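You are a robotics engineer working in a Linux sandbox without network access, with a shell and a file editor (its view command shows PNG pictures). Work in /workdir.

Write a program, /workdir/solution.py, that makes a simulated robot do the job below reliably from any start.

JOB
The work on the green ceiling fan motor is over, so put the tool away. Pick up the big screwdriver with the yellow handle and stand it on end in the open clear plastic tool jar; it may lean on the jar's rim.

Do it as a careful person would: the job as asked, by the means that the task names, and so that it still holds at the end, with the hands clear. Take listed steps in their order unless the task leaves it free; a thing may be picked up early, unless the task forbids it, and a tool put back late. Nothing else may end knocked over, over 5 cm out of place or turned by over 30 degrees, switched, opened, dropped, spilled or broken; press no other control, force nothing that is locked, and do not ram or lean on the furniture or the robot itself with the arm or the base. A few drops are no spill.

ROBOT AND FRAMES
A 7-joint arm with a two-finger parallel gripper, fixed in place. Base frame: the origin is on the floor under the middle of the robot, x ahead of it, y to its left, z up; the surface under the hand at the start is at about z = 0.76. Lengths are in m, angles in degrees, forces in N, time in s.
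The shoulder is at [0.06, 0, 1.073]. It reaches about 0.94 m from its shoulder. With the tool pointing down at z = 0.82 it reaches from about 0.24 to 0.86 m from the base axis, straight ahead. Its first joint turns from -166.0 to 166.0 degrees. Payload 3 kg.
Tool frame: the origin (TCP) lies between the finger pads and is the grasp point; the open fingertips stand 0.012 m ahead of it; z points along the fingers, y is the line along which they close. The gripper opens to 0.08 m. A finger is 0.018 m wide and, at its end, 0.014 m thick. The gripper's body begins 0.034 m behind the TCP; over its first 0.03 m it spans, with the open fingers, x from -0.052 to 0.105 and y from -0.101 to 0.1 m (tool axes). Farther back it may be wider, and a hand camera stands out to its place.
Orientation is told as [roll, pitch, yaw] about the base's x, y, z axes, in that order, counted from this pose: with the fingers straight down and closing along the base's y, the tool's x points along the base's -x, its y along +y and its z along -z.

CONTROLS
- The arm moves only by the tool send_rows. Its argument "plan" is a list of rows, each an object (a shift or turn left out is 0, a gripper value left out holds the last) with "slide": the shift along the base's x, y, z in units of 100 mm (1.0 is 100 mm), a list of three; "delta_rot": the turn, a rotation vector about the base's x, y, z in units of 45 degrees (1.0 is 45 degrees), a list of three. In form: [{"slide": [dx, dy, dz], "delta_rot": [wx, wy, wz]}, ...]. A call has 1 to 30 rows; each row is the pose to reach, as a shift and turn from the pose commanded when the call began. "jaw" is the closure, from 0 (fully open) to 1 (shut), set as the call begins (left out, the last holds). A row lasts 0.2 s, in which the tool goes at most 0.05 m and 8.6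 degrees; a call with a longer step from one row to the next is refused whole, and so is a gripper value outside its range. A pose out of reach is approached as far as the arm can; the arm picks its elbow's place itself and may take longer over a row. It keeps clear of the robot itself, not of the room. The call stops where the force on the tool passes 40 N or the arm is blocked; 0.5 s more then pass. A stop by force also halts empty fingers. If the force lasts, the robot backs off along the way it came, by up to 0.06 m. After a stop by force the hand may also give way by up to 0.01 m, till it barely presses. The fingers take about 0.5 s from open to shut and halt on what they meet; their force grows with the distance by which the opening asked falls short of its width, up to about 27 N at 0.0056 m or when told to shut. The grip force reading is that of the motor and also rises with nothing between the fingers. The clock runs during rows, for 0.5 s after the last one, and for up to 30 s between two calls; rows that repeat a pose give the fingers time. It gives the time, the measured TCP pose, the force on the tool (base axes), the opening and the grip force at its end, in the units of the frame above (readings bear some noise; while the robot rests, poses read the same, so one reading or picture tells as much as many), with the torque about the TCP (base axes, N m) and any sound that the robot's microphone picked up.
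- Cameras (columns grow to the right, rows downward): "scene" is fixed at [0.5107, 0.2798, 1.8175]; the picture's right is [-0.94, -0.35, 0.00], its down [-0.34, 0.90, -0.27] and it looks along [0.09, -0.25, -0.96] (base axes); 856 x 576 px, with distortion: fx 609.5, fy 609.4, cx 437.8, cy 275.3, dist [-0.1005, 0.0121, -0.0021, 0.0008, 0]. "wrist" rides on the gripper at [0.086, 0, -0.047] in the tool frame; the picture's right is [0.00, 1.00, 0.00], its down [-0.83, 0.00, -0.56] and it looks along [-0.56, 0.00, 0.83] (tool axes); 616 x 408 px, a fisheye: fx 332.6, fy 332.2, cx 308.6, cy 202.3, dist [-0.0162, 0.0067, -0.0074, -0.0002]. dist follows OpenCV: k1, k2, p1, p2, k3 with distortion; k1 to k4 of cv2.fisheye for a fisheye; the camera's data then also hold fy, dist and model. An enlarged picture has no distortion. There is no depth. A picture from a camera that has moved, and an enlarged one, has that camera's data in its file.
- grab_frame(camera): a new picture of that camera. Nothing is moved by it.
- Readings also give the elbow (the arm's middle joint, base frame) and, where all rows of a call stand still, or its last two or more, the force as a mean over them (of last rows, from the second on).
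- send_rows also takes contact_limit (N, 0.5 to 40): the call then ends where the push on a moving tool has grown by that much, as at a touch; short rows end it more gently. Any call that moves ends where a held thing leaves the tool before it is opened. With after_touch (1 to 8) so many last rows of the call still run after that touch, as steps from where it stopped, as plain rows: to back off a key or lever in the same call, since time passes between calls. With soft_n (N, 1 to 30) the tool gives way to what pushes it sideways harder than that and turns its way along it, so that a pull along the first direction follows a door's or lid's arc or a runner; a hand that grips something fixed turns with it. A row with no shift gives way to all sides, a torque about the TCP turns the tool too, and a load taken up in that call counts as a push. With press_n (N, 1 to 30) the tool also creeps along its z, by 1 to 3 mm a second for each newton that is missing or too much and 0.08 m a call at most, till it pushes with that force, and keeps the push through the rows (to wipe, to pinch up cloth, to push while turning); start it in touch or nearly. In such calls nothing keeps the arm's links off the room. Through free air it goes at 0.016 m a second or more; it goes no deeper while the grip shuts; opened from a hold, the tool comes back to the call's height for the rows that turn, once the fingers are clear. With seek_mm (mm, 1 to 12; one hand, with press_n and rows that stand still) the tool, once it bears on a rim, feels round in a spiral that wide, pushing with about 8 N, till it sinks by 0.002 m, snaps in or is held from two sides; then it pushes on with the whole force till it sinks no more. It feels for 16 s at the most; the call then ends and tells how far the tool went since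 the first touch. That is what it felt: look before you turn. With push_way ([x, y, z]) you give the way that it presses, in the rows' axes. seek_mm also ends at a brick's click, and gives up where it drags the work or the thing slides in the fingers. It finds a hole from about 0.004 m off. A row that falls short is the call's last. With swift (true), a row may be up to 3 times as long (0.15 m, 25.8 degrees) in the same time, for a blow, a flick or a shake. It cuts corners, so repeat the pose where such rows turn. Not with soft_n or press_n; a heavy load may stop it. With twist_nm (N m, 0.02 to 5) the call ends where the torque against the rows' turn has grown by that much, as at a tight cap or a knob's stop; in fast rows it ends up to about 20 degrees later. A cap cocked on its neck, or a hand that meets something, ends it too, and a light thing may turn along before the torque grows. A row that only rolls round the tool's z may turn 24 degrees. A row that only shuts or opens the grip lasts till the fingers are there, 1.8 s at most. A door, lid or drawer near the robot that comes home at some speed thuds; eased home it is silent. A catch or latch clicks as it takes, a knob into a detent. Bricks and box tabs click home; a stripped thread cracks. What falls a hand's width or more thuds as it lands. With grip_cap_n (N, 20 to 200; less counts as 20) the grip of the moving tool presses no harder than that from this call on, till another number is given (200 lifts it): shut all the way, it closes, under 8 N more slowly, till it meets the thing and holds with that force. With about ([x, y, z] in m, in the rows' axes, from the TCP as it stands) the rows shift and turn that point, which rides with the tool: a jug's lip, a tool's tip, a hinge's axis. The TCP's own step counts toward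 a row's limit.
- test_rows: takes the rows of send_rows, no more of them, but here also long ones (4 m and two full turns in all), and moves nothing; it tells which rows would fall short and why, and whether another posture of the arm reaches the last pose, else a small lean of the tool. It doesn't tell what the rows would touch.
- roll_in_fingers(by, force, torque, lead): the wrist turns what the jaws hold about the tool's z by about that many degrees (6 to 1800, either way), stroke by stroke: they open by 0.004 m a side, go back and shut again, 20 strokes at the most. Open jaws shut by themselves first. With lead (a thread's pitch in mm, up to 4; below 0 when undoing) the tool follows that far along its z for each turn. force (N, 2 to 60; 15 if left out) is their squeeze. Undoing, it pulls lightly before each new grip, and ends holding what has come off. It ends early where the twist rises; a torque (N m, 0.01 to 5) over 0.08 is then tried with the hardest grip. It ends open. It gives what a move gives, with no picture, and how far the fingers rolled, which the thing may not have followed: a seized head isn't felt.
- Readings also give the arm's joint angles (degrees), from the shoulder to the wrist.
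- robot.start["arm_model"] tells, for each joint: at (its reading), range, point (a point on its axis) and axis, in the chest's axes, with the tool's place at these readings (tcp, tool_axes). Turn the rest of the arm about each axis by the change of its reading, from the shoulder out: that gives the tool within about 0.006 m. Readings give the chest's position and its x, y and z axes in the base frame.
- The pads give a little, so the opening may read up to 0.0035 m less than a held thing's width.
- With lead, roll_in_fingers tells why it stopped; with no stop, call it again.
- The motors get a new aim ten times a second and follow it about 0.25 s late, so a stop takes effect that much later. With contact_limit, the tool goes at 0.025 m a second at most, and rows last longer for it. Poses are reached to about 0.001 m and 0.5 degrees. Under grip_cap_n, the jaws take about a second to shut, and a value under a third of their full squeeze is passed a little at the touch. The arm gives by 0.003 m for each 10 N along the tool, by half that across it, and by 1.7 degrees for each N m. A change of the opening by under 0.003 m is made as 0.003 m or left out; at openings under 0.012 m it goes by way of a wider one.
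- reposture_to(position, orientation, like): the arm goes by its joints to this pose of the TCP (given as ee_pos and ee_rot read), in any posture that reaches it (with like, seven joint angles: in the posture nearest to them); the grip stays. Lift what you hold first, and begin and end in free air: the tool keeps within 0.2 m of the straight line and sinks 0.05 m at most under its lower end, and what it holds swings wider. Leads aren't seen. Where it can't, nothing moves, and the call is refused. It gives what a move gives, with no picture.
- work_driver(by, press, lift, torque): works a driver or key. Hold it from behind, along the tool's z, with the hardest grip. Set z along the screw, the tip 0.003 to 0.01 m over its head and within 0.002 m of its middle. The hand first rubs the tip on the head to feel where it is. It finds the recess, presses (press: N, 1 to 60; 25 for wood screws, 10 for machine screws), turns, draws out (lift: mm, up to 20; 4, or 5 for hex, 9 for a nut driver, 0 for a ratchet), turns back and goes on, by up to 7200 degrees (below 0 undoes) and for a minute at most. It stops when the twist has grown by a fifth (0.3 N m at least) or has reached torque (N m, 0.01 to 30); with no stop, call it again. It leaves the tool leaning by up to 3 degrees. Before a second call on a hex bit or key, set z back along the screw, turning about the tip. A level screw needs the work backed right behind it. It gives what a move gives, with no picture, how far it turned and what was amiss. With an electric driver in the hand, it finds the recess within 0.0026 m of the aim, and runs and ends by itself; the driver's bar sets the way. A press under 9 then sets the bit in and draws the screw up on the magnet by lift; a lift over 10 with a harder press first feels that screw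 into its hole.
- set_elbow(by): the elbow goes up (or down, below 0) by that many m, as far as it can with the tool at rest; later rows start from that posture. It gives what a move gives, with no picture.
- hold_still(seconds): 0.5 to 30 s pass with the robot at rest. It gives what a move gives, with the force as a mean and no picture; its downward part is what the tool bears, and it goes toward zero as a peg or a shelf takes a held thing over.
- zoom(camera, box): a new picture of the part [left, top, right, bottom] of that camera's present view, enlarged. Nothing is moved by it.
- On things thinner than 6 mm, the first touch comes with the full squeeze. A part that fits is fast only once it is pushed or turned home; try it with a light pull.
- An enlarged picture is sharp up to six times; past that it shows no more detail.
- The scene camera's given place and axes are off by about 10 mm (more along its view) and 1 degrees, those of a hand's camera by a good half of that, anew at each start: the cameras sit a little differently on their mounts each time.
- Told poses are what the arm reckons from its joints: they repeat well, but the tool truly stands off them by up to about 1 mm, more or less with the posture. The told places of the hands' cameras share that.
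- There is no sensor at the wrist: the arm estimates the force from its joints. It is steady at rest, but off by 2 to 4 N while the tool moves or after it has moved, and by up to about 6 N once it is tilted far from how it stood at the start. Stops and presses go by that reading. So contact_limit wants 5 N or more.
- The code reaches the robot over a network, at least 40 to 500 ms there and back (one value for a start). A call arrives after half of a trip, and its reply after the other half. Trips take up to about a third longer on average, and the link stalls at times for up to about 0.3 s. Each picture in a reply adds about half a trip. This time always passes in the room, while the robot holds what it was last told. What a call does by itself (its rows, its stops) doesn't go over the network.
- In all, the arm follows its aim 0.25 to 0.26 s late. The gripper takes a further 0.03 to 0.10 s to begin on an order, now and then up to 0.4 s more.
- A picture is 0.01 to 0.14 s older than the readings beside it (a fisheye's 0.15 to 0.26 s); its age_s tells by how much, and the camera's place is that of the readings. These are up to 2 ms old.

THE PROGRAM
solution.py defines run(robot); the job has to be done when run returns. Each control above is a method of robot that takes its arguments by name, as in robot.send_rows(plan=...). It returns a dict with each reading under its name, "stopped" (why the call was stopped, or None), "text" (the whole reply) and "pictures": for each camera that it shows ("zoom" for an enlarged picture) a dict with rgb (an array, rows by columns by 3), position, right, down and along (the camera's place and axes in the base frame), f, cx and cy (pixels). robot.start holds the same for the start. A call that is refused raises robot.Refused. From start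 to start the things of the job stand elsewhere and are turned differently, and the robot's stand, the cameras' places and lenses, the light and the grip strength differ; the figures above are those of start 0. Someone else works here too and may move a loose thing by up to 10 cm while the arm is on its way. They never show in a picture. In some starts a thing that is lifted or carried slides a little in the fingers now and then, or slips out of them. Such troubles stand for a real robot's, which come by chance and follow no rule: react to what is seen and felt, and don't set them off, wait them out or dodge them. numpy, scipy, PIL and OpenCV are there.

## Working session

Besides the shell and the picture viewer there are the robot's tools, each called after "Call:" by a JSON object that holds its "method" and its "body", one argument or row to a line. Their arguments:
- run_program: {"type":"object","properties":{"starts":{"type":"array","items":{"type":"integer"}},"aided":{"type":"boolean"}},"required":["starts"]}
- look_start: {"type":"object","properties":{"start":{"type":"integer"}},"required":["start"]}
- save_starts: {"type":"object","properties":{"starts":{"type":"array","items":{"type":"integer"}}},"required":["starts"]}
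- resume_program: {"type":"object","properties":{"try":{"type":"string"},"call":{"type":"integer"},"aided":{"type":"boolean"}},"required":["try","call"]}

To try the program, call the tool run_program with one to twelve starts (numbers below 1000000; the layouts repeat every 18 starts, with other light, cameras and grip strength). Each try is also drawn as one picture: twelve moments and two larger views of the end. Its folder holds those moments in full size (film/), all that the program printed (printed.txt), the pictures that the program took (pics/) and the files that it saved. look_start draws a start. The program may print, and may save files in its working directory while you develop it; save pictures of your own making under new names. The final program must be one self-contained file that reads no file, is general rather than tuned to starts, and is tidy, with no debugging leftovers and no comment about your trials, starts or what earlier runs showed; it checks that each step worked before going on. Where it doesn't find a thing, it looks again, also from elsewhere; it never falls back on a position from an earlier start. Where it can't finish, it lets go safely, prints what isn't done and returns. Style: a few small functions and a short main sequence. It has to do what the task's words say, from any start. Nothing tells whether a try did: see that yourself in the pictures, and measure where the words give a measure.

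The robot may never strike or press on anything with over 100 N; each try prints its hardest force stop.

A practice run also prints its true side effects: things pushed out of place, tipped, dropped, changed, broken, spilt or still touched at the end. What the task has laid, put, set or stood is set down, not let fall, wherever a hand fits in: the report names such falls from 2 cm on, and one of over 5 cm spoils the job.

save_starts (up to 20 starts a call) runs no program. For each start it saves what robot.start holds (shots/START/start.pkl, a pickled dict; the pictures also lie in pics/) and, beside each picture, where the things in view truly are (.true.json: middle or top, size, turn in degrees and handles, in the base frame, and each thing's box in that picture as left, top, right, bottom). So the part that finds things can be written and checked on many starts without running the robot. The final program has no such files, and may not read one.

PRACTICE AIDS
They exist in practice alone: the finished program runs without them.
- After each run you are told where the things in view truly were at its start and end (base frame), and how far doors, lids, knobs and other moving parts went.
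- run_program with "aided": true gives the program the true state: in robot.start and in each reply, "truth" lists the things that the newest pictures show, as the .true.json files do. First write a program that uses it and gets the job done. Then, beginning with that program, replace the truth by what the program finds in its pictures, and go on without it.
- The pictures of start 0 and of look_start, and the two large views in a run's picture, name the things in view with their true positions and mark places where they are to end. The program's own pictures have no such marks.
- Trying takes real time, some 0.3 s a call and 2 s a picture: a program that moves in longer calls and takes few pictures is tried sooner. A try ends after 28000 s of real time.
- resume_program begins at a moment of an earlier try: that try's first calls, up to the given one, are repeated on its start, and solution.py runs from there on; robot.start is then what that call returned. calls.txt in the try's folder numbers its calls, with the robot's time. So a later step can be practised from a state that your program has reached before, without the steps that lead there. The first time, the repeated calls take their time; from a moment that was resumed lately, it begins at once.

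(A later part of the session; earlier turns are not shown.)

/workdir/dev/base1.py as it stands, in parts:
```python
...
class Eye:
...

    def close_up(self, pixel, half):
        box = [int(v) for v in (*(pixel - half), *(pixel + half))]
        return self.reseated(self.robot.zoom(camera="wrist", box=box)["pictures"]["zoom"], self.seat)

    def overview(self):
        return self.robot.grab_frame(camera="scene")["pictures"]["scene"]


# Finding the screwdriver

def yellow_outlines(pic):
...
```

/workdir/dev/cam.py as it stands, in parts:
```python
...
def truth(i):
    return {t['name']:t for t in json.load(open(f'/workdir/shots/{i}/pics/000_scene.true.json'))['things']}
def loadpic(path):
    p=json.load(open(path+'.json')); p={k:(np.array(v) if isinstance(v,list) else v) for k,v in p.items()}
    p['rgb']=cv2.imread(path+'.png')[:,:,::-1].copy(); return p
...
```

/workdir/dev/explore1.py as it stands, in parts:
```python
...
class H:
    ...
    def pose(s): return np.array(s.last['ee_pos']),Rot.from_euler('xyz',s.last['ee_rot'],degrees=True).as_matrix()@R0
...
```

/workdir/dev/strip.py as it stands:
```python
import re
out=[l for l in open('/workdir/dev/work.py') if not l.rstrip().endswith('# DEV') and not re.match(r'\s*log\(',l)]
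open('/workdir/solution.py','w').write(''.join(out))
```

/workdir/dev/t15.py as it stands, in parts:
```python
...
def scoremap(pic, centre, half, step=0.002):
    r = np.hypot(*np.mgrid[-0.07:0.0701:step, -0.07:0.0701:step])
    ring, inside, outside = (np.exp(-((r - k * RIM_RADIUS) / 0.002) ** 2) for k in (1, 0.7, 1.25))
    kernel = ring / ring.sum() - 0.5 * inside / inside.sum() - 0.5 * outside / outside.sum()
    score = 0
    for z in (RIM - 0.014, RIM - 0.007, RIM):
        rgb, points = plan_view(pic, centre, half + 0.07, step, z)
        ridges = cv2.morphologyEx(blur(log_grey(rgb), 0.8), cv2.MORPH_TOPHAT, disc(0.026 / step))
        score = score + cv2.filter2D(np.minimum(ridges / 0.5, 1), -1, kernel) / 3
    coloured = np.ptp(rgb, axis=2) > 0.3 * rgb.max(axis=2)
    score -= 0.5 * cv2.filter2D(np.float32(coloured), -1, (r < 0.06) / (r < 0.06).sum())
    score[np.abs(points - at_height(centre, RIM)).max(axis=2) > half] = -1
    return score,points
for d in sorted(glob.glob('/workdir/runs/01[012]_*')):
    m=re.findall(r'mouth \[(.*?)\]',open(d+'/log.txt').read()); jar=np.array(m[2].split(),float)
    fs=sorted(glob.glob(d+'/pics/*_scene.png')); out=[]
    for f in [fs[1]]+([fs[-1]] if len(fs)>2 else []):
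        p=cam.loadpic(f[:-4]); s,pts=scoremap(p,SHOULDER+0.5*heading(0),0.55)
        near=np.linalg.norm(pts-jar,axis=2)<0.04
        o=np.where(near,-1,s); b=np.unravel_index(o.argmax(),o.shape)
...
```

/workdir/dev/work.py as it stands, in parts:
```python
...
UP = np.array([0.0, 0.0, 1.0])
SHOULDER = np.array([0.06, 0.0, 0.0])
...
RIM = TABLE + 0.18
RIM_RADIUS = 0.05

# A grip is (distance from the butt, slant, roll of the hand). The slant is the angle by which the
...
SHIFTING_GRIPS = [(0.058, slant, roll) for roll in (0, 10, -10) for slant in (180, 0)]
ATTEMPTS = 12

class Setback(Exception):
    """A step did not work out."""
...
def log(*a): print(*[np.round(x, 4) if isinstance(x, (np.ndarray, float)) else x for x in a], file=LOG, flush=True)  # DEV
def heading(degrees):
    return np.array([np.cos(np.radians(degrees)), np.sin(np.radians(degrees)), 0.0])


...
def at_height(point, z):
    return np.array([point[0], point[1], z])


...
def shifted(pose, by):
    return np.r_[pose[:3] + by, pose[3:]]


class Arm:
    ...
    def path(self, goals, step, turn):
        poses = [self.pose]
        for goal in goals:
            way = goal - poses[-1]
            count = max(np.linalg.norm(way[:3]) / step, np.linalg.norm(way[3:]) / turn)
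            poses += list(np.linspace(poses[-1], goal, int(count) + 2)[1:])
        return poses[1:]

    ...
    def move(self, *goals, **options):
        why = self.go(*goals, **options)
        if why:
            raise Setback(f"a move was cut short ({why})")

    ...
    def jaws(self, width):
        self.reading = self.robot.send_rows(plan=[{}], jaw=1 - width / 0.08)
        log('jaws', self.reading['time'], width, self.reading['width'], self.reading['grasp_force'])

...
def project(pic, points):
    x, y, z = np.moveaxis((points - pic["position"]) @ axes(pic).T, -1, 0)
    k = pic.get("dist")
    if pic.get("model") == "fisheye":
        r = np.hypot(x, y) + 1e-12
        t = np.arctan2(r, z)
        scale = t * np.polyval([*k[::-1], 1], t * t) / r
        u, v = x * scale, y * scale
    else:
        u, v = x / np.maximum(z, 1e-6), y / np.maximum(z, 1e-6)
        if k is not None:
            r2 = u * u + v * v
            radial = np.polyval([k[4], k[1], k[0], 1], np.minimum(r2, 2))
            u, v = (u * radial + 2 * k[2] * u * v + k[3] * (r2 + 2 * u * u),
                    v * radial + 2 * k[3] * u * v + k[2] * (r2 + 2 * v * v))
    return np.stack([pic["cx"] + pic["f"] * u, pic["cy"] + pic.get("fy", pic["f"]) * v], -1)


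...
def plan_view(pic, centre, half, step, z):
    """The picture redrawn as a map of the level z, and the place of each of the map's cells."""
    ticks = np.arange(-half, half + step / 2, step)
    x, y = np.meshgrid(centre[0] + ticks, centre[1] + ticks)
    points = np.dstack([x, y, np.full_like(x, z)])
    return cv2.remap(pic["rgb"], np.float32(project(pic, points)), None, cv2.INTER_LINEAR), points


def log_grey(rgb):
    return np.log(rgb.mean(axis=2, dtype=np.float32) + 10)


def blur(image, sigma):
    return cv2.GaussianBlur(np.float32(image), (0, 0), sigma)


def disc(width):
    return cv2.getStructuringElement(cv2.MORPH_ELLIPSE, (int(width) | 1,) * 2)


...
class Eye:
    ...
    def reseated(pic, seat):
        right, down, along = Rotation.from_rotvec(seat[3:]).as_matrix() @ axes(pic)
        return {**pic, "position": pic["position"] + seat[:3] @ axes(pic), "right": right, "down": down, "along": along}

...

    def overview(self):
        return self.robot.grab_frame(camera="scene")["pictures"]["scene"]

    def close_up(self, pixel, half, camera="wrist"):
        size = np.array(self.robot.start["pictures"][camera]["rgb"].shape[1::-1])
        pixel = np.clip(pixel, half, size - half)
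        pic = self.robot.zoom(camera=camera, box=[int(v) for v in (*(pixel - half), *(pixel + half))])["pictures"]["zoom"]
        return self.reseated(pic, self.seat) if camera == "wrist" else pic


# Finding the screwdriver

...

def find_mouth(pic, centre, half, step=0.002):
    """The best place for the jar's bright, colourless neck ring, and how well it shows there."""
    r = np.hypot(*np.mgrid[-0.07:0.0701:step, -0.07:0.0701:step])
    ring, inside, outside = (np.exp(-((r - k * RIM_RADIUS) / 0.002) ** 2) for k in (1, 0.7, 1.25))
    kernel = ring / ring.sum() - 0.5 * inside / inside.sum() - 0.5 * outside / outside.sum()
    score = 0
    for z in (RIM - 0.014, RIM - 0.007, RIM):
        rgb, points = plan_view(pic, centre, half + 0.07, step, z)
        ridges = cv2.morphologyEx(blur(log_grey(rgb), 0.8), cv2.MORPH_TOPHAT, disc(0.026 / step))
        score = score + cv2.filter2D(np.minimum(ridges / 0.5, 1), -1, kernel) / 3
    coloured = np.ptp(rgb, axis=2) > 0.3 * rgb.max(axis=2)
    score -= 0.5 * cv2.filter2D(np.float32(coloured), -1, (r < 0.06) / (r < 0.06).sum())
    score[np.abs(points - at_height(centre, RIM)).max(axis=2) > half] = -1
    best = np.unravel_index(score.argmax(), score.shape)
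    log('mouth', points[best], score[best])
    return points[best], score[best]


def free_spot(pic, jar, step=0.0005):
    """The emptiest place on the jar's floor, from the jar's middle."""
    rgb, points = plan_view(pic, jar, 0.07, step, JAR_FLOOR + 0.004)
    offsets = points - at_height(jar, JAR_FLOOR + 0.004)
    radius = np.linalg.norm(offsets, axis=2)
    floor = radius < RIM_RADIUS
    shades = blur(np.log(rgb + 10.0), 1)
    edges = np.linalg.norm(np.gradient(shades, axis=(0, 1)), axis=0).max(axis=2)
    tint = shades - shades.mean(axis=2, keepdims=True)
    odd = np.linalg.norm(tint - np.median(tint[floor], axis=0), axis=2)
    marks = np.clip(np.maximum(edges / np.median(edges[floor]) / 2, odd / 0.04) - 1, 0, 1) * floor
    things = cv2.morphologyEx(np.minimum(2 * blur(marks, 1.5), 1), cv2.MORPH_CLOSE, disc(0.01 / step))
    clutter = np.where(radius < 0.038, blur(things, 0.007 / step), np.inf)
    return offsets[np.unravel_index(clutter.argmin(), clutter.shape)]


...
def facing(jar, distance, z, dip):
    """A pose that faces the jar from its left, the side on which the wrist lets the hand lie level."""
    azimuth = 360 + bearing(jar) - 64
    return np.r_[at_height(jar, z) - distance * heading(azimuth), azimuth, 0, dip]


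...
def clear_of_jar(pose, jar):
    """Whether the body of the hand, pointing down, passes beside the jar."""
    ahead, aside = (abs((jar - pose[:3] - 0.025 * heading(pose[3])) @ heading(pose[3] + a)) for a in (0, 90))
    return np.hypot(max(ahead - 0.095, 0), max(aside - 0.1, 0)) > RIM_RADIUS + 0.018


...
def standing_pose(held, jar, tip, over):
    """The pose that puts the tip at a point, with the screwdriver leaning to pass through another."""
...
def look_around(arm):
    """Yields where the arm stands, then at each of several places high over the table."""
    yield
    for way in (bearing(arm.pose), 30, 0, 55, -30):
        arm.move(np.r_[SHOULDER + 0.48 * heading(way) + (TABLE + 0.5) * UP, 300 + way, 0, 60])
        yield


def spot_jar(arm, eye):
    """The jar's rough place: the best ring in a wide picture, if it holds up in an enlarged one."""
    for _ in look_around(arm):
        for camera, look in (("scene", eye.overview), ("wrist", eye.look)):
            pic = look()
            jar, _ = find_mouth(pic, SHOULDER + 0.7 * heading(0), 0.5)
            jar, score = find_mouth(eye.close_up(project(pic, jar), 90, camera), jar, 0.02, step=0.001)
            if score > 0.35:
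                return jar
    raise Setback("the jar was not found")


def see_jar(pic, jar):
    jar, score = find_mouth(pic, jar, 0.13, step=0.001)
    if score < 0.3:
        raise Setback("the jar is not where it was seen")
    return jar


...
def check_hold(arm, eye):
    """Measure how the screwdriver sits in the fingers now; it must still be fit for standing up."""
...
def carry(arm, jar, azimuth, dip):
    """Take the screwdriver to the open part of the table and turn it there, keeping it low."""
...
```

```bash
cd /workdir/dev && python3 - <<'P'
import cam
for i in range(18):
    t=cam.truth(i); print(i, t.get('plastic jar'), t.get('yellow screwdriver',{}).get('size'))
P
cat > t18.py <<'P'
import sys,glob,re,os,numpy as np,cv2
sys.path.insert(0,'/workdir/dev'); os.chdir('/tmp')
import cam, work as W
from work import *
Rs=np.arange(0.046,0.0571,0.001)
for d in sorted(glob.glob('/workdir/runs/01[12]_*')):
    m=re.findall(r'mouth \[(.*?)\]',open(d+'/log.txt').read()); jar=np.array(m[2].split(),float)
    fs=sorted(glob.glob(d+'/pics/*_wrist.png'))[1:3]; res=[]
    for f,st in [(d+'/pics/001_scene.png',0.002)]+[(f,0.001) for f in fs]:
        p=cam.loadpic(f[:-4]); out=[]
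        for R in Rs:
            W.RIM_RADIUS=R; out.append(W.find_mouth(p,jar,0.04,st)[1])
        res.append('%.3f (%.2f)'%(Rs[np.argmax(out)],max(out)))
    print(d[-12:],*res)
P
python3 t18.py
```

```text
0 {'name': 'plastic jar', 'centre': [0.815, -0.033, 0.85], 'size': [0.119, 0.116, 0.18], 'yaw': -90.0, 'tilt': 0, 'foot_top_z': [0.76, 0.94], 'box': [280, 162, 363, 260]} [0.245, 0.025, 0.025]
1 {'name': 'plastic jar', 'centre': [0.815, 0.067, 0.85], 'size': [0.119, 0.116, 0.18], 'yaw': -90.0, 'tilt': 0, 'foot_top_z': [0.76, 0.94], 'box': [357, 133, 429, 223]} [0.245, 0.025, 0.025]
2 {'name': 'plastic jar', 'centre': [0.815, 0.117, 0.85], 'size': [0.119, 0.116, 0.18], 'yaw': -90.0, 'tilt': 0, 'foot_top_z': [0.76, 0.94], 'box': [497, 146, 602, 256]} [0.245, 0.025, 0.025]
3 {'name': 'plastic jar', 'centre': [0.865, 0.067, 0.85], 'size': [0.119, 0.116, 0.18], 'yaw': -90.0, 'tilt': 0, 'foot_top_z': [0.76, 0.94], 'box': [217, 311, 328, 413]} [0.245, 0.025, 0.025]
4 {'name': 'plastic jar', 'centre': [0.815, 0.067, 0.85], 'size': [0.119, 0.116, 0.18], 'yaw': -90.0, 'tilt': 0, 'foot_top_z': [0.76, 0.94], 'box': [453, 405, 534, 486]} [0.245, 0.025, 0.025]
5 {'name': 'plastic jar', 'centre': [0.815, 0.067, 0.85], 'size': [0.119, 0.116, 0.18], 'yaw': -90.0, 'tilt': 0, 'foot_top_z': [0.76, 0.94], 'box': [488, 394, 579, 483]} [0.245, 0.025, 0.025]
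6 {'name': 'plastic jar', 'centre': [0.865, 0.067, 0.85], 'size': [0.119, 0.116, 0.18], 'yaw': -90.0, 'tilt': 0, 'foot_top_z': [0.76, 0.94], 'box': [431, 435, 493, 506]} [0.245, 0.025, 0.025]
7 {'name': 'plastic jar', 'centre': [0.865, 0.017, 0.85], 'size': [0.119, 0.116, 0.18], 'yaw': -90.0, 'tilt': 0, 'foot_top_z': [0.76, 0.94], 'box': [411, 408, 487, 485]} [0.245, 0.025, 0.025]
8 {'name': 'plastic jar', 'centre': [0.815, 0.067, 0.85], 'size': [0.119, 0.116, 0.18], 'yaw': -90.0, 'tilt': 0, 'foot_top_z': [0.76, 0.94], 'box': [223, 346, 330, 452]} [0.245, 0.025, 0.025]
9 {'name': 'plastic jar', 'centre': [0.815, 0.067, 0.85], 'size': [0.119, 0.116, 0.18], 'yaw': -90.0, 'tilt': 0, 'foot_top_z': [0.76, 0.94], 'box': [258, 357, 358, 456]} [0.245, 0.025, 0.025]
10 {'name': 'plastic jar', 'centre': [0.865, 0.117, 0.85], 'size': [0.119, 0.116, 0.18], 'yaw': -90.0, 'tilt': 0, 'foot_top_z': [0.76, 0.94], 'box': [245, 311, 341, 404]} [0.245, 0.025, 0.025]
11 {'name': 'plastic jar', 'centre': [0.815, 0.067, 0.85], 'size': [0.119, 0.116, 0.18], 'yaw': -90.0, 'tilt': 0, 'foot_top_z': [0.76, 0.94], 'box': [370, 390, 456, 477]} [0.245, 0.025, 0.025]
12 {'name': 'plastic jar', 'centre': [0.815, 0.067, 0.85], 'size': [0.119, 0.116, 0.18], 'yaw': -90.0, 'tilt': 0, 'foot_top_z': [0.76, 0.94], 'box': [283, 376, 365, 456]} [0.245, 0.025, 0.025]
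13 {'name': 'plastic jar', 'centre': [0.815, 0.017, 0.85], 'size': [0.119, 0.116, 0.18], 'yaw': -90.0, 'tilt': 0, 'foot_top_z': [0.76, 0.94], 'box': [336, 387, 432, 484]} [0.245, 0.025, 0.025]
14 {'name': 'plastic jar', 'centre': [0.865, 0.067, 0.85], 'size': [0.119, 0.116, 0.18], 'yaw': -90.0, 'tilt': 0, 'foot_top_z': [0.76, 0.94], 'box': [256, 249, 347, 349]} [0.245, 0.025, 0.025]
15 {'name': 'plastic jar', 'centre': [0.815, 0.067, 0.85], 'size': [0.119, 0.116, 0.18], 'yaw': -90.0, 'tilt': 0, 'foot_top_z': [0.76, 0.94], 'box': [477, 96, 552, 183]} [0.245, 0.025, 0.025]
16 {'name': 'plastic jar', 'centre': [0.815, 0.017, 0.85], 'size': [0.119, 0.116, 0.18], 'yaw': -90.0, 'tilt': 0, 'foot_top_z': [0.76, 0.94], 'box': [237, 311, 333, 414]} [0.245, 0.025, 0.025]
17 {'name': 'plastic jar', 'centre': [0.865, 0.067, 0.85], 'size': [0.119, 0.116, 0.18], 'yaw': -90.0, 'tilt': 0, 'foot_top_z': [0.76, 0.94], 'box': [552, 258, 662, 371]} [0.245, 0.025, 0.025]
/011_start12 0.051 (0.74) 0.053 (0.67) 0.052 (0.53)
/011_start13 0.054 (0.72) 0.051 (0.74) 0.050 (0.54)
s/011_start2 0.051 (0.70) 0.052 (0.69) 0.052 (0.55)
s/011_start4 0.052 (0.57) 0.052 (0.74) 0.051 (0.56)
s/011_start5 0.052 (0.65) 0.051 (0.74) 0.050 (0.57)
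s/011_start9 0.052 (0.70) 0.052 (0.73) 0.051 (0.57)
012_start100 0.054 (0.72) 0.053 (0.70) 0.052 (0.52)
012_start101 0.052 (0.66) 0.051 (0.73) 0.050 (0.54)
012_start102 0.053 (0.70) 0.052 (0.71) 0.051 (0.54)
012_start103 0.053 (0.63) 0.049 (0.71) 0.048 (0.55)
012_start104 0.054 (0.66) 0.053 (0.74) 0.053 (0.59)
012_start105 0.053 (0.69) 0.052 (0.68) 0.051 (0.53)
012_start106 0.051 (0.70) 0.052 (0.73) 0.051 (0.57)
012_start107 0.051 (0.75) 0.050 (0.71) 0.049 (0.57)
012_start108 0.053 (0.72) 0.052 (0.73) 0.051 (0.56)
012_start109 0.052 (0.74) 0.049 (0.72) 0.048 (0.55)
012_start110 0.053 (0.63) 0.054 (0.69) 0.054 (0.57)
012_start111 0.054 (0.67) 0.053 (0.68) 0.052 (0.51)
```

```bash
cd /workdir && for d in runs/01[0123]_*; do echo -n "$d: slips $(grep -c 'SETBACK.*left the tool' $d/log.txt)  "; grep -E "^jaws \S+ 0 " $d/log.txt | awk '{printf "w%s F%s  ", $4, $5}'; echo; done; sed -n 1,40p runs/013_start104/log.txt | cut -c1-220 | tail -5; grep -n -B8 -A3 "SETBACK 42.5" runs/013_start104/log.txt | cut -c1-250
```

```text
runs/010_start10: slips 0  
runs/010_start11: slips 0  
runs/010_start13: slips 0  
runs/010_start14: slips 0  
runs/010_start15: slips 0  
runs/010_start16: slips 0  
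runs/010_start17: slips 0  
runs/010_start7: slips 0  
runs/010_start8: slips 0  
runs/011_start12: slips 0  w0.0228 F24.6  
runs/011_start13: slips 1  w0.0225 F42.1  w0.0225 F42.1  
runs/011_start2: slips 1  w0.0226 F24.5  w0.0226 F24.7  
runs/011_start4: slips 0  w0.0226 F45.2  
runs/011_start5: slips 4  w0.0224 F31.8  w0.0224 F32.3  w0.0224 F31.9  w0.0224 F32.6  w0.0224 F32.5  
runs/011_start9: slips 0  w0.0225 F37.0  w0.0225 F36.7  
runs/012_start100: slips 0  w0.0227 F32.7  w0.0225 F32.6  
runs/012_start101: slips 0  w0.0224 F43.3  
runs/012_start102: slips 0  w0.0226 F30.3  
runs/012_start103: slips 1  w0.0223 F41.1  w0.0223 F41.1  
runs/012_start104: slips 0  w0.0223 F43.9  
runs/012_start105: slips 1  w0.0226 F20.5  w0.0226 F20.5  
runs/012_start106: slips 0  w0.0224 F42.4  
runs/012_start107: slips 0  w0.0226 F30.8  
runs/012_start108: slips 0  w0.0224 F40.6  
runs/012_start109: slips 0  w0.0227 F23.0  
runs/012_start110: slips 0  w0.0225 F40.7  
runs/012_start111: slips 0  w0.0225 F42.2  
runs/013_start104: slips 8  w0.0223 F43.8  w0.0223 F44.3  w0.0223 F44.4  w0.0223 F44.0  w0.0223 F44.1  w0.0223 F44.0  w0.0225 F44.3  w0.0223 F43.4  w0.0223 F44.2  w0.0223 F44.2  
runs/013_start111: slips 0  
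runs/013_start112: slips 0  w0.0226 F39.4  
runs/013_start113: slips 0  w0.0228 F20.7  
runs/013_start114: slips 0  w0.0226 F22.5  
runs/013_start115: slips 0  w0.0223 F45.0  
runs/013_start116: slips 0  w0.0227 F21.2  
runs/013_start117: slips 1  w0.0225 F31.2  w0.0225 F30.8  w0.0225 F30.9  
lying? 1.3446 0 [  0.6732   0.3749 303.7207  -0.6121]
go 33.8 [  0.7138   0.314    0.8554 303.7099   0.     106.    ] [ 0.0002  0.0004  0.     -0.0099  0.     -0.1   ] w 0.08 F [1.9, -1.1, 0.1] q [13.4, 48.7, 12.3, 78.5, 7.5, 57.0, -106.2] None
lying? 0.4738 0.68424654 [  0.7293   0.2902 123.7984  -0.8503]
lying? 0.9314 0 [  0.6734   0.3739 303.7125  -0.7112]
jaws 35.1 0.05 0.0499 0.2
38-lying? 0.4738 0.68424654 [  0.7293   0.2902 123.7984  -0.8503]
39-lying? 0.9314 0 [  0.6734   0.3739 303.7125  -0.7112]
40-jaws 35.1 0.05 0.0499 0.2
41-go 36.3 [  0.7143   0.3126   0.8204 303.7984   0.     106.    ] [ 0.0001  0.0001 -0.0004 -0.0984  0.     -0.2   ] w 0.0499 F [3.2, -2.8, 2.1] q [13.4, 52.1, 12.3, 77.9, 7.2, 54.3, -106.8] None
42-go 39.1 [  0.7143   0.3126   0.7754 303.7984   0.     106.    ] [-0.     -0.0002  0.0001 -0.0984  0.     -0.2   ] w 0.0499 F [1.6, -1.0, 1.9] q [13.6, 57.0, 12.2, 76.2, 6.7, 51.2, -107.5] None
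43-jaws 40.0 0 0.0223 43.8
44-held [26.2352  0.1694 -3.1739 15.7327] from butt 26.1129 fill 0.9613
45-go 42.5 [  0.5946   0.2159   0.8266 300.6164   0.     106.    ] [ 0.0325  0.0266 -0.0001  1.072   0.3841  0.2004] w 0.0 F [2.6, -0.9, 0.0] q [7.0, 34.2, 14.0, 109.6, 12.3, 40.8, -112.5] stopped in row 9: the held thing left the tool; the commanded
46:SETBACK 42.5 a move was cut short (stopped in row 9: the held thing left the tool; the commanded pose is now the measured one)
47-jaws 43.5 0.05 0.0499 0.1
48-go 45.4 [  0.6271   0.2425   1.01   301.6884   0.3841 106.2004] [-0.0004 -0.0003  0.0003  0.0007  0.0002 -0.1   ] w 0.0499 F [2.7, -1.2, -0.4] q [4.6, 17.3, 15.9, 105.5, 12.8, 61.4, -108.3] None
49-jaws 46.4 0.08 0.0798 0.1
```

View /workdir/runs/013_start104/film.png

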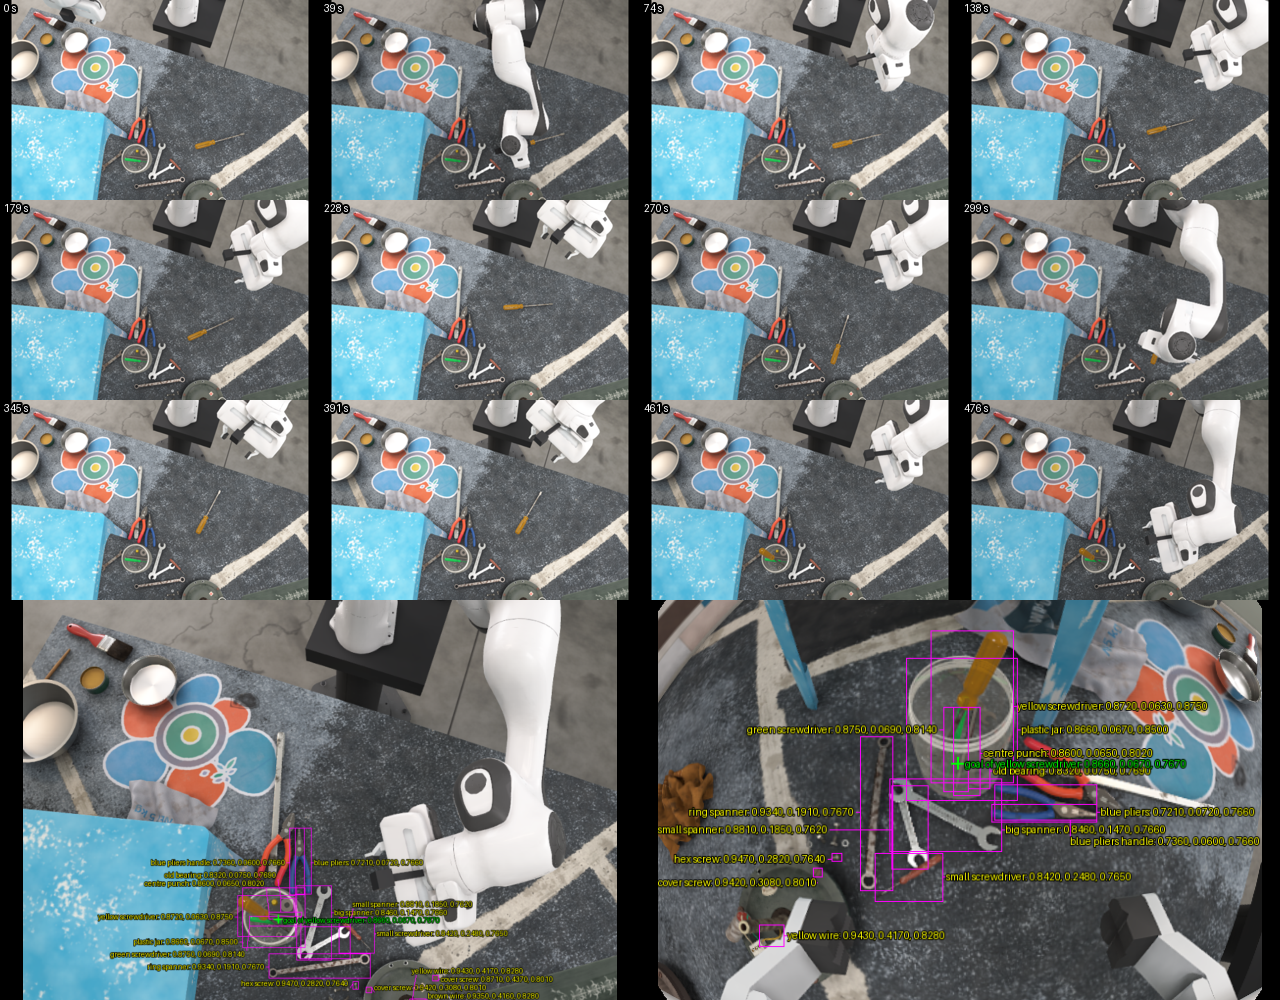

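```bash
cd /workdir && python3 - <<'P'
s=open('dev/work.py').read()
old=s[s.index("    def overview(self"):s.index("# Finding the screwdriver")]
new='''    def close_up(self, pixel, half):
        pixel = np.clip(pixel, half, np.array(self.views[0]["rgb"].shape[1::-1]) - half)
        box = [int(v) for v in (*(pixel - half), *(pixel + half))]
        return self.reseated(self.robot.zoom(camera="wrist", box=box)["pictures"]["zoom"], self.seat)

    def overview(self):
        return self.robot.grab_frame(camera="scene")["pictures"]["scene"]


'''
s=s.replace(old,new)
old=s[s.index("def spot_jar"):s.index("def see_jar")]
new='''def spot_jar(arm, eye):
    for _ in look_around(arm):
        for look in (eye.overview, eye.look):
            jar, score = find_mouth(look(), SHOULDER + 0.7 * heading(0), 0.5)
            if score > 0.36:
                return jar
    raise Setback("the jar was not found")


'''
s=s.replace(old,new)
s=s.replace("RIM_RADIUS = 0.05\n","RIM_RADIUS = 0.052\n")
s=s.replace("floor = radius < RIM_RADIUS","floor = radius < RIM_RADIUS - 0.002")
s=s.replace("> RIM_RADIUS + 0.018","> RIM_RADIUS + 0.016")
s=s.replace("ATTEMPTS = 12","ATTEMPTS = 20")
open('dev/work.py','w').write(s)
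P
cd dev; sed -i 's/SHOULDER+0.5\*heading(0),0.55/SHOULDER+0.7*heading(0),0.5/; s/axis=2)<0.04/axis=2)<0.055/' t15.py; python3 t15.py
cat > t19.py <<'P'
import sys,glob,re,os,numpy as np,cv2
sys.path.insert(0,'/workdir/dev'); os.chdir('/tmp')
import cam
src=open('/workdir/dev/t15.py').read(); exec(src[:src.index('for d in sorted')])
for d in sorted(glob.glob('/workdir/runs/01[23]_*')):
    m=re.findall(r'mouth \[(.*?)\] (\S+)',open(d+'/log.txt').read())
    if 'start111' in d and '013' in d: continue
    jar=np.array([np.array(a.split(),float) for a,b in m if float(b)>0.45][1:4]); jar=np.median(jar,axis=0)
    out=[]
    for f in sorted(glob.glob(d+'/pics/*_wrist.png'))[:12]:
        p=cam.loadpic(f[:-4]); v=p['position']-jar
        if v[2]<0.1 or np.hypot(*v[:2])>0.26: continue
        s,pts=scoremap(p,jar,0.13,0.001); near=np.linalg.norm(pts-jar,axis=2)
        out.append('[%.2f,%.2f] %.2f/%.2f'%(np.hypot(*v[:2]),v[2],s[near<0.012].max(),s[near>0.025].max()))
    print(d[-12:],*out)
P
python3 t19.py
```

```text
/010_start10 | true 0.72 other 0.20 at [0.07 0.17]
/010_start11 | true 0.71 other 0.23 at [-0.02  0.12]
/010_start13 | true 0.64 other 0.21 at [-0.05  0.1 ] | true 0.65 other 0.21 at [-0.05  0.1 ]
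/010_start14 | true 0.70 other 0.22 at [-0.01  0.17]
/010_start15 | true 0.69 other 0.22 at [-0.35  0.08]
/010_start16 | true 0.75 other 0.21 at [-0.01  0.2 ]
/010_start17 | true 0.69 other 0.25 at [-0.09  0.06]
s/010_start7 | true 0.67 other 0.20 at [0.03 0.31]
s/010_start8 | true 0.70 other 0.18 at [-0.01  0.1 ]
/011_start12 | true 0.71 other 0.26 at [0.07 0.19] | true 0.61 other 0.26 at [0.07 0.19]
/011_start13 | true 0.64 other 0.21 at [-0.05  0.1 ] | true 0.53 other 0.20 at [0.11 0.11]
s/011_start2 | true 0.66 other 0.21 at [-0.06  0.13] | true 0.58 other 0.22 at [-0.08  0.09]
s/011_start4 | true 0.57 other 0.21 at [-0.    0.11] | true 0.50 other 0.22 at [-0.    0.11]
s/011_start5 | true 0.65 other 0.24 at [-0.06  0.08] | true 0.59 other 0.25 at [-0.06  0.08]
s/011_start9 | true 0.70 other 0.20 at [-0.01  0.1 ] | true 0.58 other 0.20 at [-0.01  0.1 ]
012_start100 | true 0.68 other 0.21 at [0.   0.11] | true 0.58 other 0.20 at [0.06 0.18]
012_start101 | true 0.66 other 0.21 at [-0.06  0.09] | true 0.58 other 0.22 at [-0.06  0.09]
012_start102 | true 0.71 other 0.18 at [-0.02  0.11] | true 0.60 other 0.18 at [-0.02  0.11]
012_start103 | true 0.62 other 0.21 at [-0.04  0.13] | true 0.54 other 0.21 at [-0.04  0.13]
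012_start104 | true 0.62 other 0.23 at [-0.04  0.1 ] | true 0.51 other 0.23 at [-0.04  0.1 ]
012_start105 | true 0.68 other 0.23 at [-0.02  0.09] | true 0.57 other 0.23 at [-0.02  0.09]
012_start106 | true 0.67 other 0.21 at [ 0.44 -0.08] | true 0.55 other 0.21 at [ 0.44 -0.08]
012_start107 | true 0.73 other 0.22 at [-0.1   0.09] | true 0.63 other 0.22 at [-0.58  0.19]
012_start108 | true 0.67 other 0.19 at [-0.01  0.11] | true 0.58 other 0.19 at [-0.01  0.11]
012_start109 | true 0.74 other 0.26 at [-0.47  0.07] | true 0.64 other 0.26 at [-0.46  0.27]
012_start110 | true 0.63 other 0.22 at [0.   0.14] | true 0.51 other 0.22 at [0.   0.14]
012_start111 | true 0.61 other 0.24 at [-0.08  0.31] | true 0.51 other 0.22 at [0.01 0.14]
012_start100 [0.18,0.28] 0.69/0.13 [0.03,0.20] 0.52/0.18 [0.25,0.12] 0.00/0.06 [0.20,0.34] 0.69/0.14 [0.05,0.16] 0.22/0.14 [0.18,0.28] 0.59/0.13
012_start101 [0.18,0.28] 0.72/0.10 [0.03,0.20] 0.47/0.14 [0.20,0.34] 0.74/0.13 [0.05,0.16] 0.25/0.15 [0.19,0.28] 0.62/0.11
012_start102 [0.19,0.28] 0.71/0.12 [0.03,0.20] 0.52/0.14 [0.20,0.34] 0.51/0.13 [0.05,0.16] 0.14/0.17 [0.19,0.28] 0.61/0.13
012_start103 [0.19,0.28] 0.56/0.12 [0.03,0.20] 0.29/0.18 [0.19,0.28] 0.56/0.12 [0.02,0.20] 0.29/0.17 [0.19,0.34] 0.46/0.15
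012_start104 [0.18,0.28] 0.72/0.13 [0.03,0.20] 0.57/0.18 [0.21,0.12] 0.00/0.05 [0.19,0.34] 0.74/0.13 [0.05,0.16] 0.21/0.31 [0.18,0.28] 0.61/0.13
012_start105 [0.16,0.28] 0.68/0.16 [0.03,0.20] 0.50/0.16 [0.17,0.28] 0.68/0.16 [0.03,0.20] 0.51/0.16 [0.20,0.34] 0.42/0.17
012_start106 [0.19,0.28] 0.73/0.13 [0.03,0.20] 0.53/0.18 [0.20,0.34] 0.58/0.12 [0.05,0.16] 0.03/0.20 [0.19,0.28] 0.60/0.12
012_start107 [0.22,0.28] 0.61/0.12 [0.03,0.20] 0.37/0.16 [0.20,0.34] 0.48/0.12 [0.05,0.16] 0.16/0.17 [0.22,0.28] 0.52/0.11
012_start108 [0.17,0.28] 0.73/0.13 [0.03,0.20] 0.52/0.16 [0.20,0.34] 0.61/0.14 [0.05,0.16] 0.14/0.26 [0.18,0.28] 0.62/0.13
012_start109 [0.17,0.28] 0.58/0.13 [0.03,0.20] 0.31/0.19 [0.20,0.34] 0.39/0.12 [0.05,0.16] 0.14/0.18 [0.17,0.28] 0.50/0.13
012_start110 [0.19,0.28] 0.59/0.21 [0.03,0.20] 0.51/0.18 [0.20,0.34] 0.40/0.15 [0.05,0.16] -0.05/0.15 [0.19,0.28] 0.50/0.15
012_start111 [0.17,0.28] 0.67/0.13 [0.03,0.20] 0.51/0.17 [0.20,0.34] 0.52/0.14 [0.05,0.16] 0.09/0.19
013_start104 [0.18,0.28] 0.72/0.13 [0.03,0.20] 0.57/0.18 [0.21,0.12] 0.00/0.06
013_start112 [0.21,0.28] 0.63/0.12 [0.03,0.20] 0.55/0.14 [0.20,0.34] 0.59/0.13 [0.05,0.16] 0.07/0.16 [0.21,0.28] 0.51/0.12
013_start113 [0.18,0.28] 0.68/0.11 [0.03,0.20] 0.39/0.16 [0.20,0.34] 0.37/0.18 [0.05,0.16] 0.00/0.22 [0.18,0.28] 0.57/0.11
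013_start114 [0.18,0.28] 0.73/0.14 [0.03,0.20] 0.57/0.19 [0.20,0.34] 0.67/0.13 [0.05,0.16] 0.21/0.17 [0.18,0.28] 0.63/0.14
013_start115 [0.15,0.28] 0.69/0.17 [0.03,0.20] 0.51/0.15 [0.20,0.34] 0.71/0.13 [0.05,0.16] 0.18/0.17
013_start116 [0.17,0.28] 0.54/0.13 [0.03,0.20] 0.27/0.17 [0.20,0.34] 0.61/0.15 [0.05,0.16] 0.21/0.16 [0.17,0.28] 0.44/0.13
013_start117 [0.18,0.28] 0.74/0.13 [0.03,0.20] 0.57/0.16 [0.18,0.28] 0.74/0.12 [0.03,0.20] 0.58/0.15
```

```bash
cd /workdir && python3 - <<'P'
s=open('dev/work.py').read()
old=s[s.index("def find_mouth"):s.index("def free_spot")]
new='''def ring_kernel(r, radius):
    ring, inside, outside = (np.exp(-((r - k * radius) / 0.002) ** 2) for k in (1, 0.7, 1.25))
    return ring / ring.sum() - 0.5 * inside / inside.sum() - 0.5 * outside / outside.sum()


def find_mouth(pic, centre, half, step):
    """The best place for the jar's bright, colourless neck ring, and how well it shows there."""
    ridges = 0
    for z in (RIM - 0.014, RIM - 0.007, RIM):
        rgb, points = plan_view(pic, centre, half + 0.07, step, z)
        bright = cv2.morphologyEx(blur(log_grey(rgb), 0.8), cv2.MORPH_TOPHAT, disc(0.026 / step))
        ridges = ridges + np.minimum(bright / 0.5, 1) / 3
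    r = np.hypot(*np.mgrid[-0.07:0.0701:step, -0.07:0.0701:step])
    score = np.max([cv2.filter2D(ridges, -1, ring_kernel(r, RIM_RADIUS + d)) for d in (-0.002, 0, 0.002)], axis=0)
    coloured = np.ptp(rgb, axis=2) > 0.3 * rgb.max(axis=2)
    score -= 0.5 * cv2.filter2D(np.float32(coloured), -1, (r < 0.06) / (r < 0.06).sum())
    score[np.abs(points - at_height(centre, RIM)).max(axis=2) > half] = -1
    best = np.unravel_index(score.argmax(), score.shape)
    log('mouth', points[best], score[best])
    return points[best], score[best]


'''
s=s.replace(old,new)
s=s.replace("SHOULDER + 0.7 * heading(0), 0.5)","SHOULDER + 0.7 * heading(0), 0.5, step=0.002)")
s=s.replace("if score > 0.36:","if score > 0.38:")
open('dev/work.py','w').write(s)
P
cd dev; cat > t20.py <<'P'
import sys,glob,re,os,numpy as np,cv2
sys.path.insert(0,'/workdir/dev'); os.chdir('/tmp')
import cam
src=open('/workdir/dev/work.py').read().replace("    best = np.unravel_index(score.argmax(), score.shape)\n","    return score,points\n"); exec(src)
for d in sorted(glob.glob('/workdir/runs/01[123]_*')):
    m=re.findall(r'mouth \[(.*?)\] (\S+)',open(d+'/log.txt').read())
    if 'start111' in d and '013' in d: continue
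    jar=np.array([np.array(a.split(),float) for a,b in m if float(b)>0.45][1:4]); jar=np.median(jar,axis=0)
    out=[]
    fs=sorted(glob.glob(d+'/pics/*_scene.png'))
    for f in (fs[1],fs[-1]):
        s,pts=find_mouth(cam.loadpic(f[:-4]),SHOULDER+0.7*heading(0),0.5,0.002); near=np.linalg.norm(pts-jar,axis=2)
        out.append('S %.2f/%.2f'%(s[near<0.05].max(),s[near>0.06].max()))
    for f in sorted(glob.glob(d+'/pics/*_wrist.png'))[:10]:
        p=cam.loadpic(f[:-4]); v=p['position']-jar
        if v[2]<0.14 or np.hypot(*v[:2])>0.24: continue
        s,pts=find_mouth(p,jar,0.13,0.001); near=np.linalg.norm(pts-jar,axis=2)
        out.append('[%.2f] %.2f/%.2f'%(v[2],s[near<0.012].max(),s[near>0.025].max()))
    print(d[-12:],*out)
P
python3 t20.py
```

```text
/011_start12 S 0.72/0.28 S 0.62/0.28 [0.28] 0.65/0.17 [0.20] 0.53/0.14 [0.34] 0.47/0.14 [0.16] -0.02/0.15 [0.28] 0.53/0.16
/011_start13 S 0.72/0.23 S 0.60/0.23 [0.28] 0.74/0.16 [0.20] 0.54/0.16 [0.28] 0.73/0.16 [0.20] 0.55/0.16
s/011_start2 S 0.66/0.26 S 0.58/0.26 [0.28] 0.69/0.16 [0.20] 0.55/0.18 [0.28] 0.69/0.15 [0.20] 0.56/0.17
s/011_start4 S 0.57/0.30 S 0.50/0.30 [0.28] 0.74/0.15 [0.20] 0.53/0.17 [0.34] 0.67/0.13 [0.16] 0.19/0.20 [0.28] 0.63/0.14
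s/011_start5 S 0.65/0.26 S 0.59/0.26 [0.28] 0.74/0.14 [0.20] 0.57/0.18 [0.28] 0.73/0.14 [0.20] 0.56/0.18
s/011_start9 S 0.70/0.23 S 0.58/0.24 [0.28] 0.73/0.18 [0.20] 0.57/0.16 [0.34] 0.38/0.20
012_start100 S 0.72/0.24 S 0.61/0.22 [0.28] 0.69/0.14 [0.20] 0.52/0.19 [0.34] 0.69/0.15
012_start101 S 0.66/0.23 S 0.58/0.23 [0.28] 0.72/0.14 [0.20] 0.54/0.16 [0.34] 0.74/0.13 [0.16] 0.27/0.17 [0.28] 0.62/0.14
012_start102 S 0.71/0.22 S 0.60/0.22 [0.28] 0.71/0.17 [0.20] 0.52/0.16 [0.34] 0.51/0.13 [0.16] 0.14/0.21 [0.28] 0.61/0.18
012_start103 S 0.62/0.26 S 0.54/0.26 [0.28] 0.70/0.14 [0.20] 0.45/0.19 [0.28] 0.71/0.14 [0.20] 0.45/0.20
012_start104 S 0.65/0.25 S 0.57/0.25 [0.28] 0.72/0.16 [0.20] 0.57/0.19 [0.34] 0.74/0.14 [0.16] 0.22/0.31
012_start105 S 0.68/0.23 S 0.57/0.23 [0.28] 0.68/0.17 [0.20] 0.52/0.17 [0.28] 0.68/0.17 [0.20] 0.53/0.17
012_start106 S 0.67/0.23 S 0.55/0.23 [0.28] 0.73/0.16 [0.20] 0.55/0.18 [0.34] 0.58/0.12 [0.16] 0.05/0.23 [0.28] 0.60/0.15
012_start107 S 0.74/0.23 S 0.63/0.29 [0.28] 0.71/0.13 [0.20] 0.55/0.17 [0.34] 0.51/0.13 [0.16] 0.16/0.22 [0.28] 0.60/0.13
012_start108 S 0.71/0.23 S 0.61/0.23 [0.28] 0.73/0.13 [0.20] 0.53/0.16 [0.34] 0.61/0.14 [0.16] 0.15/0.31 [0.28] 0.62/0.14
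012_start109 S 0.74/0.27 S 0.64/0.27 [0.28] 0.71/0.15 [0.20] 0.48/0.19 [0.34] 0.45/0.12 [0.16] 0.14/0.20 [0.28] 0.62/0.15
012_start110 S 0.63/0.25 S 0.51/0.25 [0.28] 0.63/0.21 [0.20] 0.57/0.20 [0.34] 0.42/0.15 [0.16] -0.03/0.15 [0.28] 0.53/0.16
012_start111 S 0.67/0.26 S 0.55/0.25 [0.28] 0.67/0.16 [0.20] 0.51/0.18 [0.34] 0.52/0.15 [0.16] 0.10/0.22
013_start104 S 0.65/0.25 S 0.57/0.25 [0.28] 0.73/0.16 [0.20] 0.57/0.18
013_start112 S 0.64/0.22 S 0.56/0.22 [0.28] 0.64/0.13 [0.20] 0.55/0.15 [0.34] 0.59/0.13 [0.16] 0.10/0.18 [0.28] 0.53/0.13
013_start113 S 0.69/0.24 S 0.60/0.22 [0.28] 0.71/0.16 [0.20] 0.55/0.17 [0.34] 0.37/0.18 [0.16] 0.03/0.23 [0.28] 0.60/0.16
013_start114 S 0.71/0.23 S 0.63/0.23 [0.28] 0.73/0.18 [0.20] 0.57/0.20 [0.34] 0.67/0.14 [0.16] 0.21/0.20 [0.28] 0.63/0.17
013_start115 S 0.74/0.23 S 0.64/0.23 [0.28] 0.73/0.17 [0.20] 0.56/0.16 [0.34] 0.71/0.13 [0.16] 0.20/0.19
013_start116 S 0.70/0.24 S 0.58/0.24 [0.28] 0.69/0.14 [0.20] 0.40/0.17 [0.34] 0.68/0.15 [0.16] 0.23/0.21 [0.28] 0.57/0.16
013_start117 S 0.77/0.22 S 0.66/0.22 [0.28] 0.74/0.18 [0.20] 0.57/0.18 [0.28] 0.74/0.17
```

```bash
cd /workdir && cat > dev/droptest.py <<'P'
import sys
s=open('/workdir/dev/work.py').read()
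hook='''
_hold=hold_over_jar; _n=[0]
def hold_over_jar(arm, eye, jar, spot):
    _n[0]+=1
    if _n[0]>1: return _hold(arm, eye, jar, spot)
    azimuth = facing(jar, 0, 0, 0)[3]
    carry(arm, jar, azimuth, arm.pose[5]); carry(arm, jar, azimuth, arm.held[1])
    entry = jar + 0.025 * UP + 0.3 * spot
    over = standing_pose(check_hold(arm, eye), jar, entry, entry + UP)
    D=%s; d=D[int(arm.robot.start["pictures"]["scene"]["rgb"].sum())%%len(D)]
    arm.move(shifted(over, -0.28 * heading(azimuth)), shifted(over, -d * heading(azimuth)))
    print("TEST DROP at",d)
    arm.jaws(0.03); arm.jaws(0)
    raise Setback("test drop")
''' % sys.argv[1]
open('/workdir/solution.py','w').write(s.replace("ATTEMPTS = 20","ATTEMPTS = 4")+hook)
P
python3 dev/droptest.py "[0.25,0.17,0.17,0.10,0.0]"
```

```text
(no output)
```

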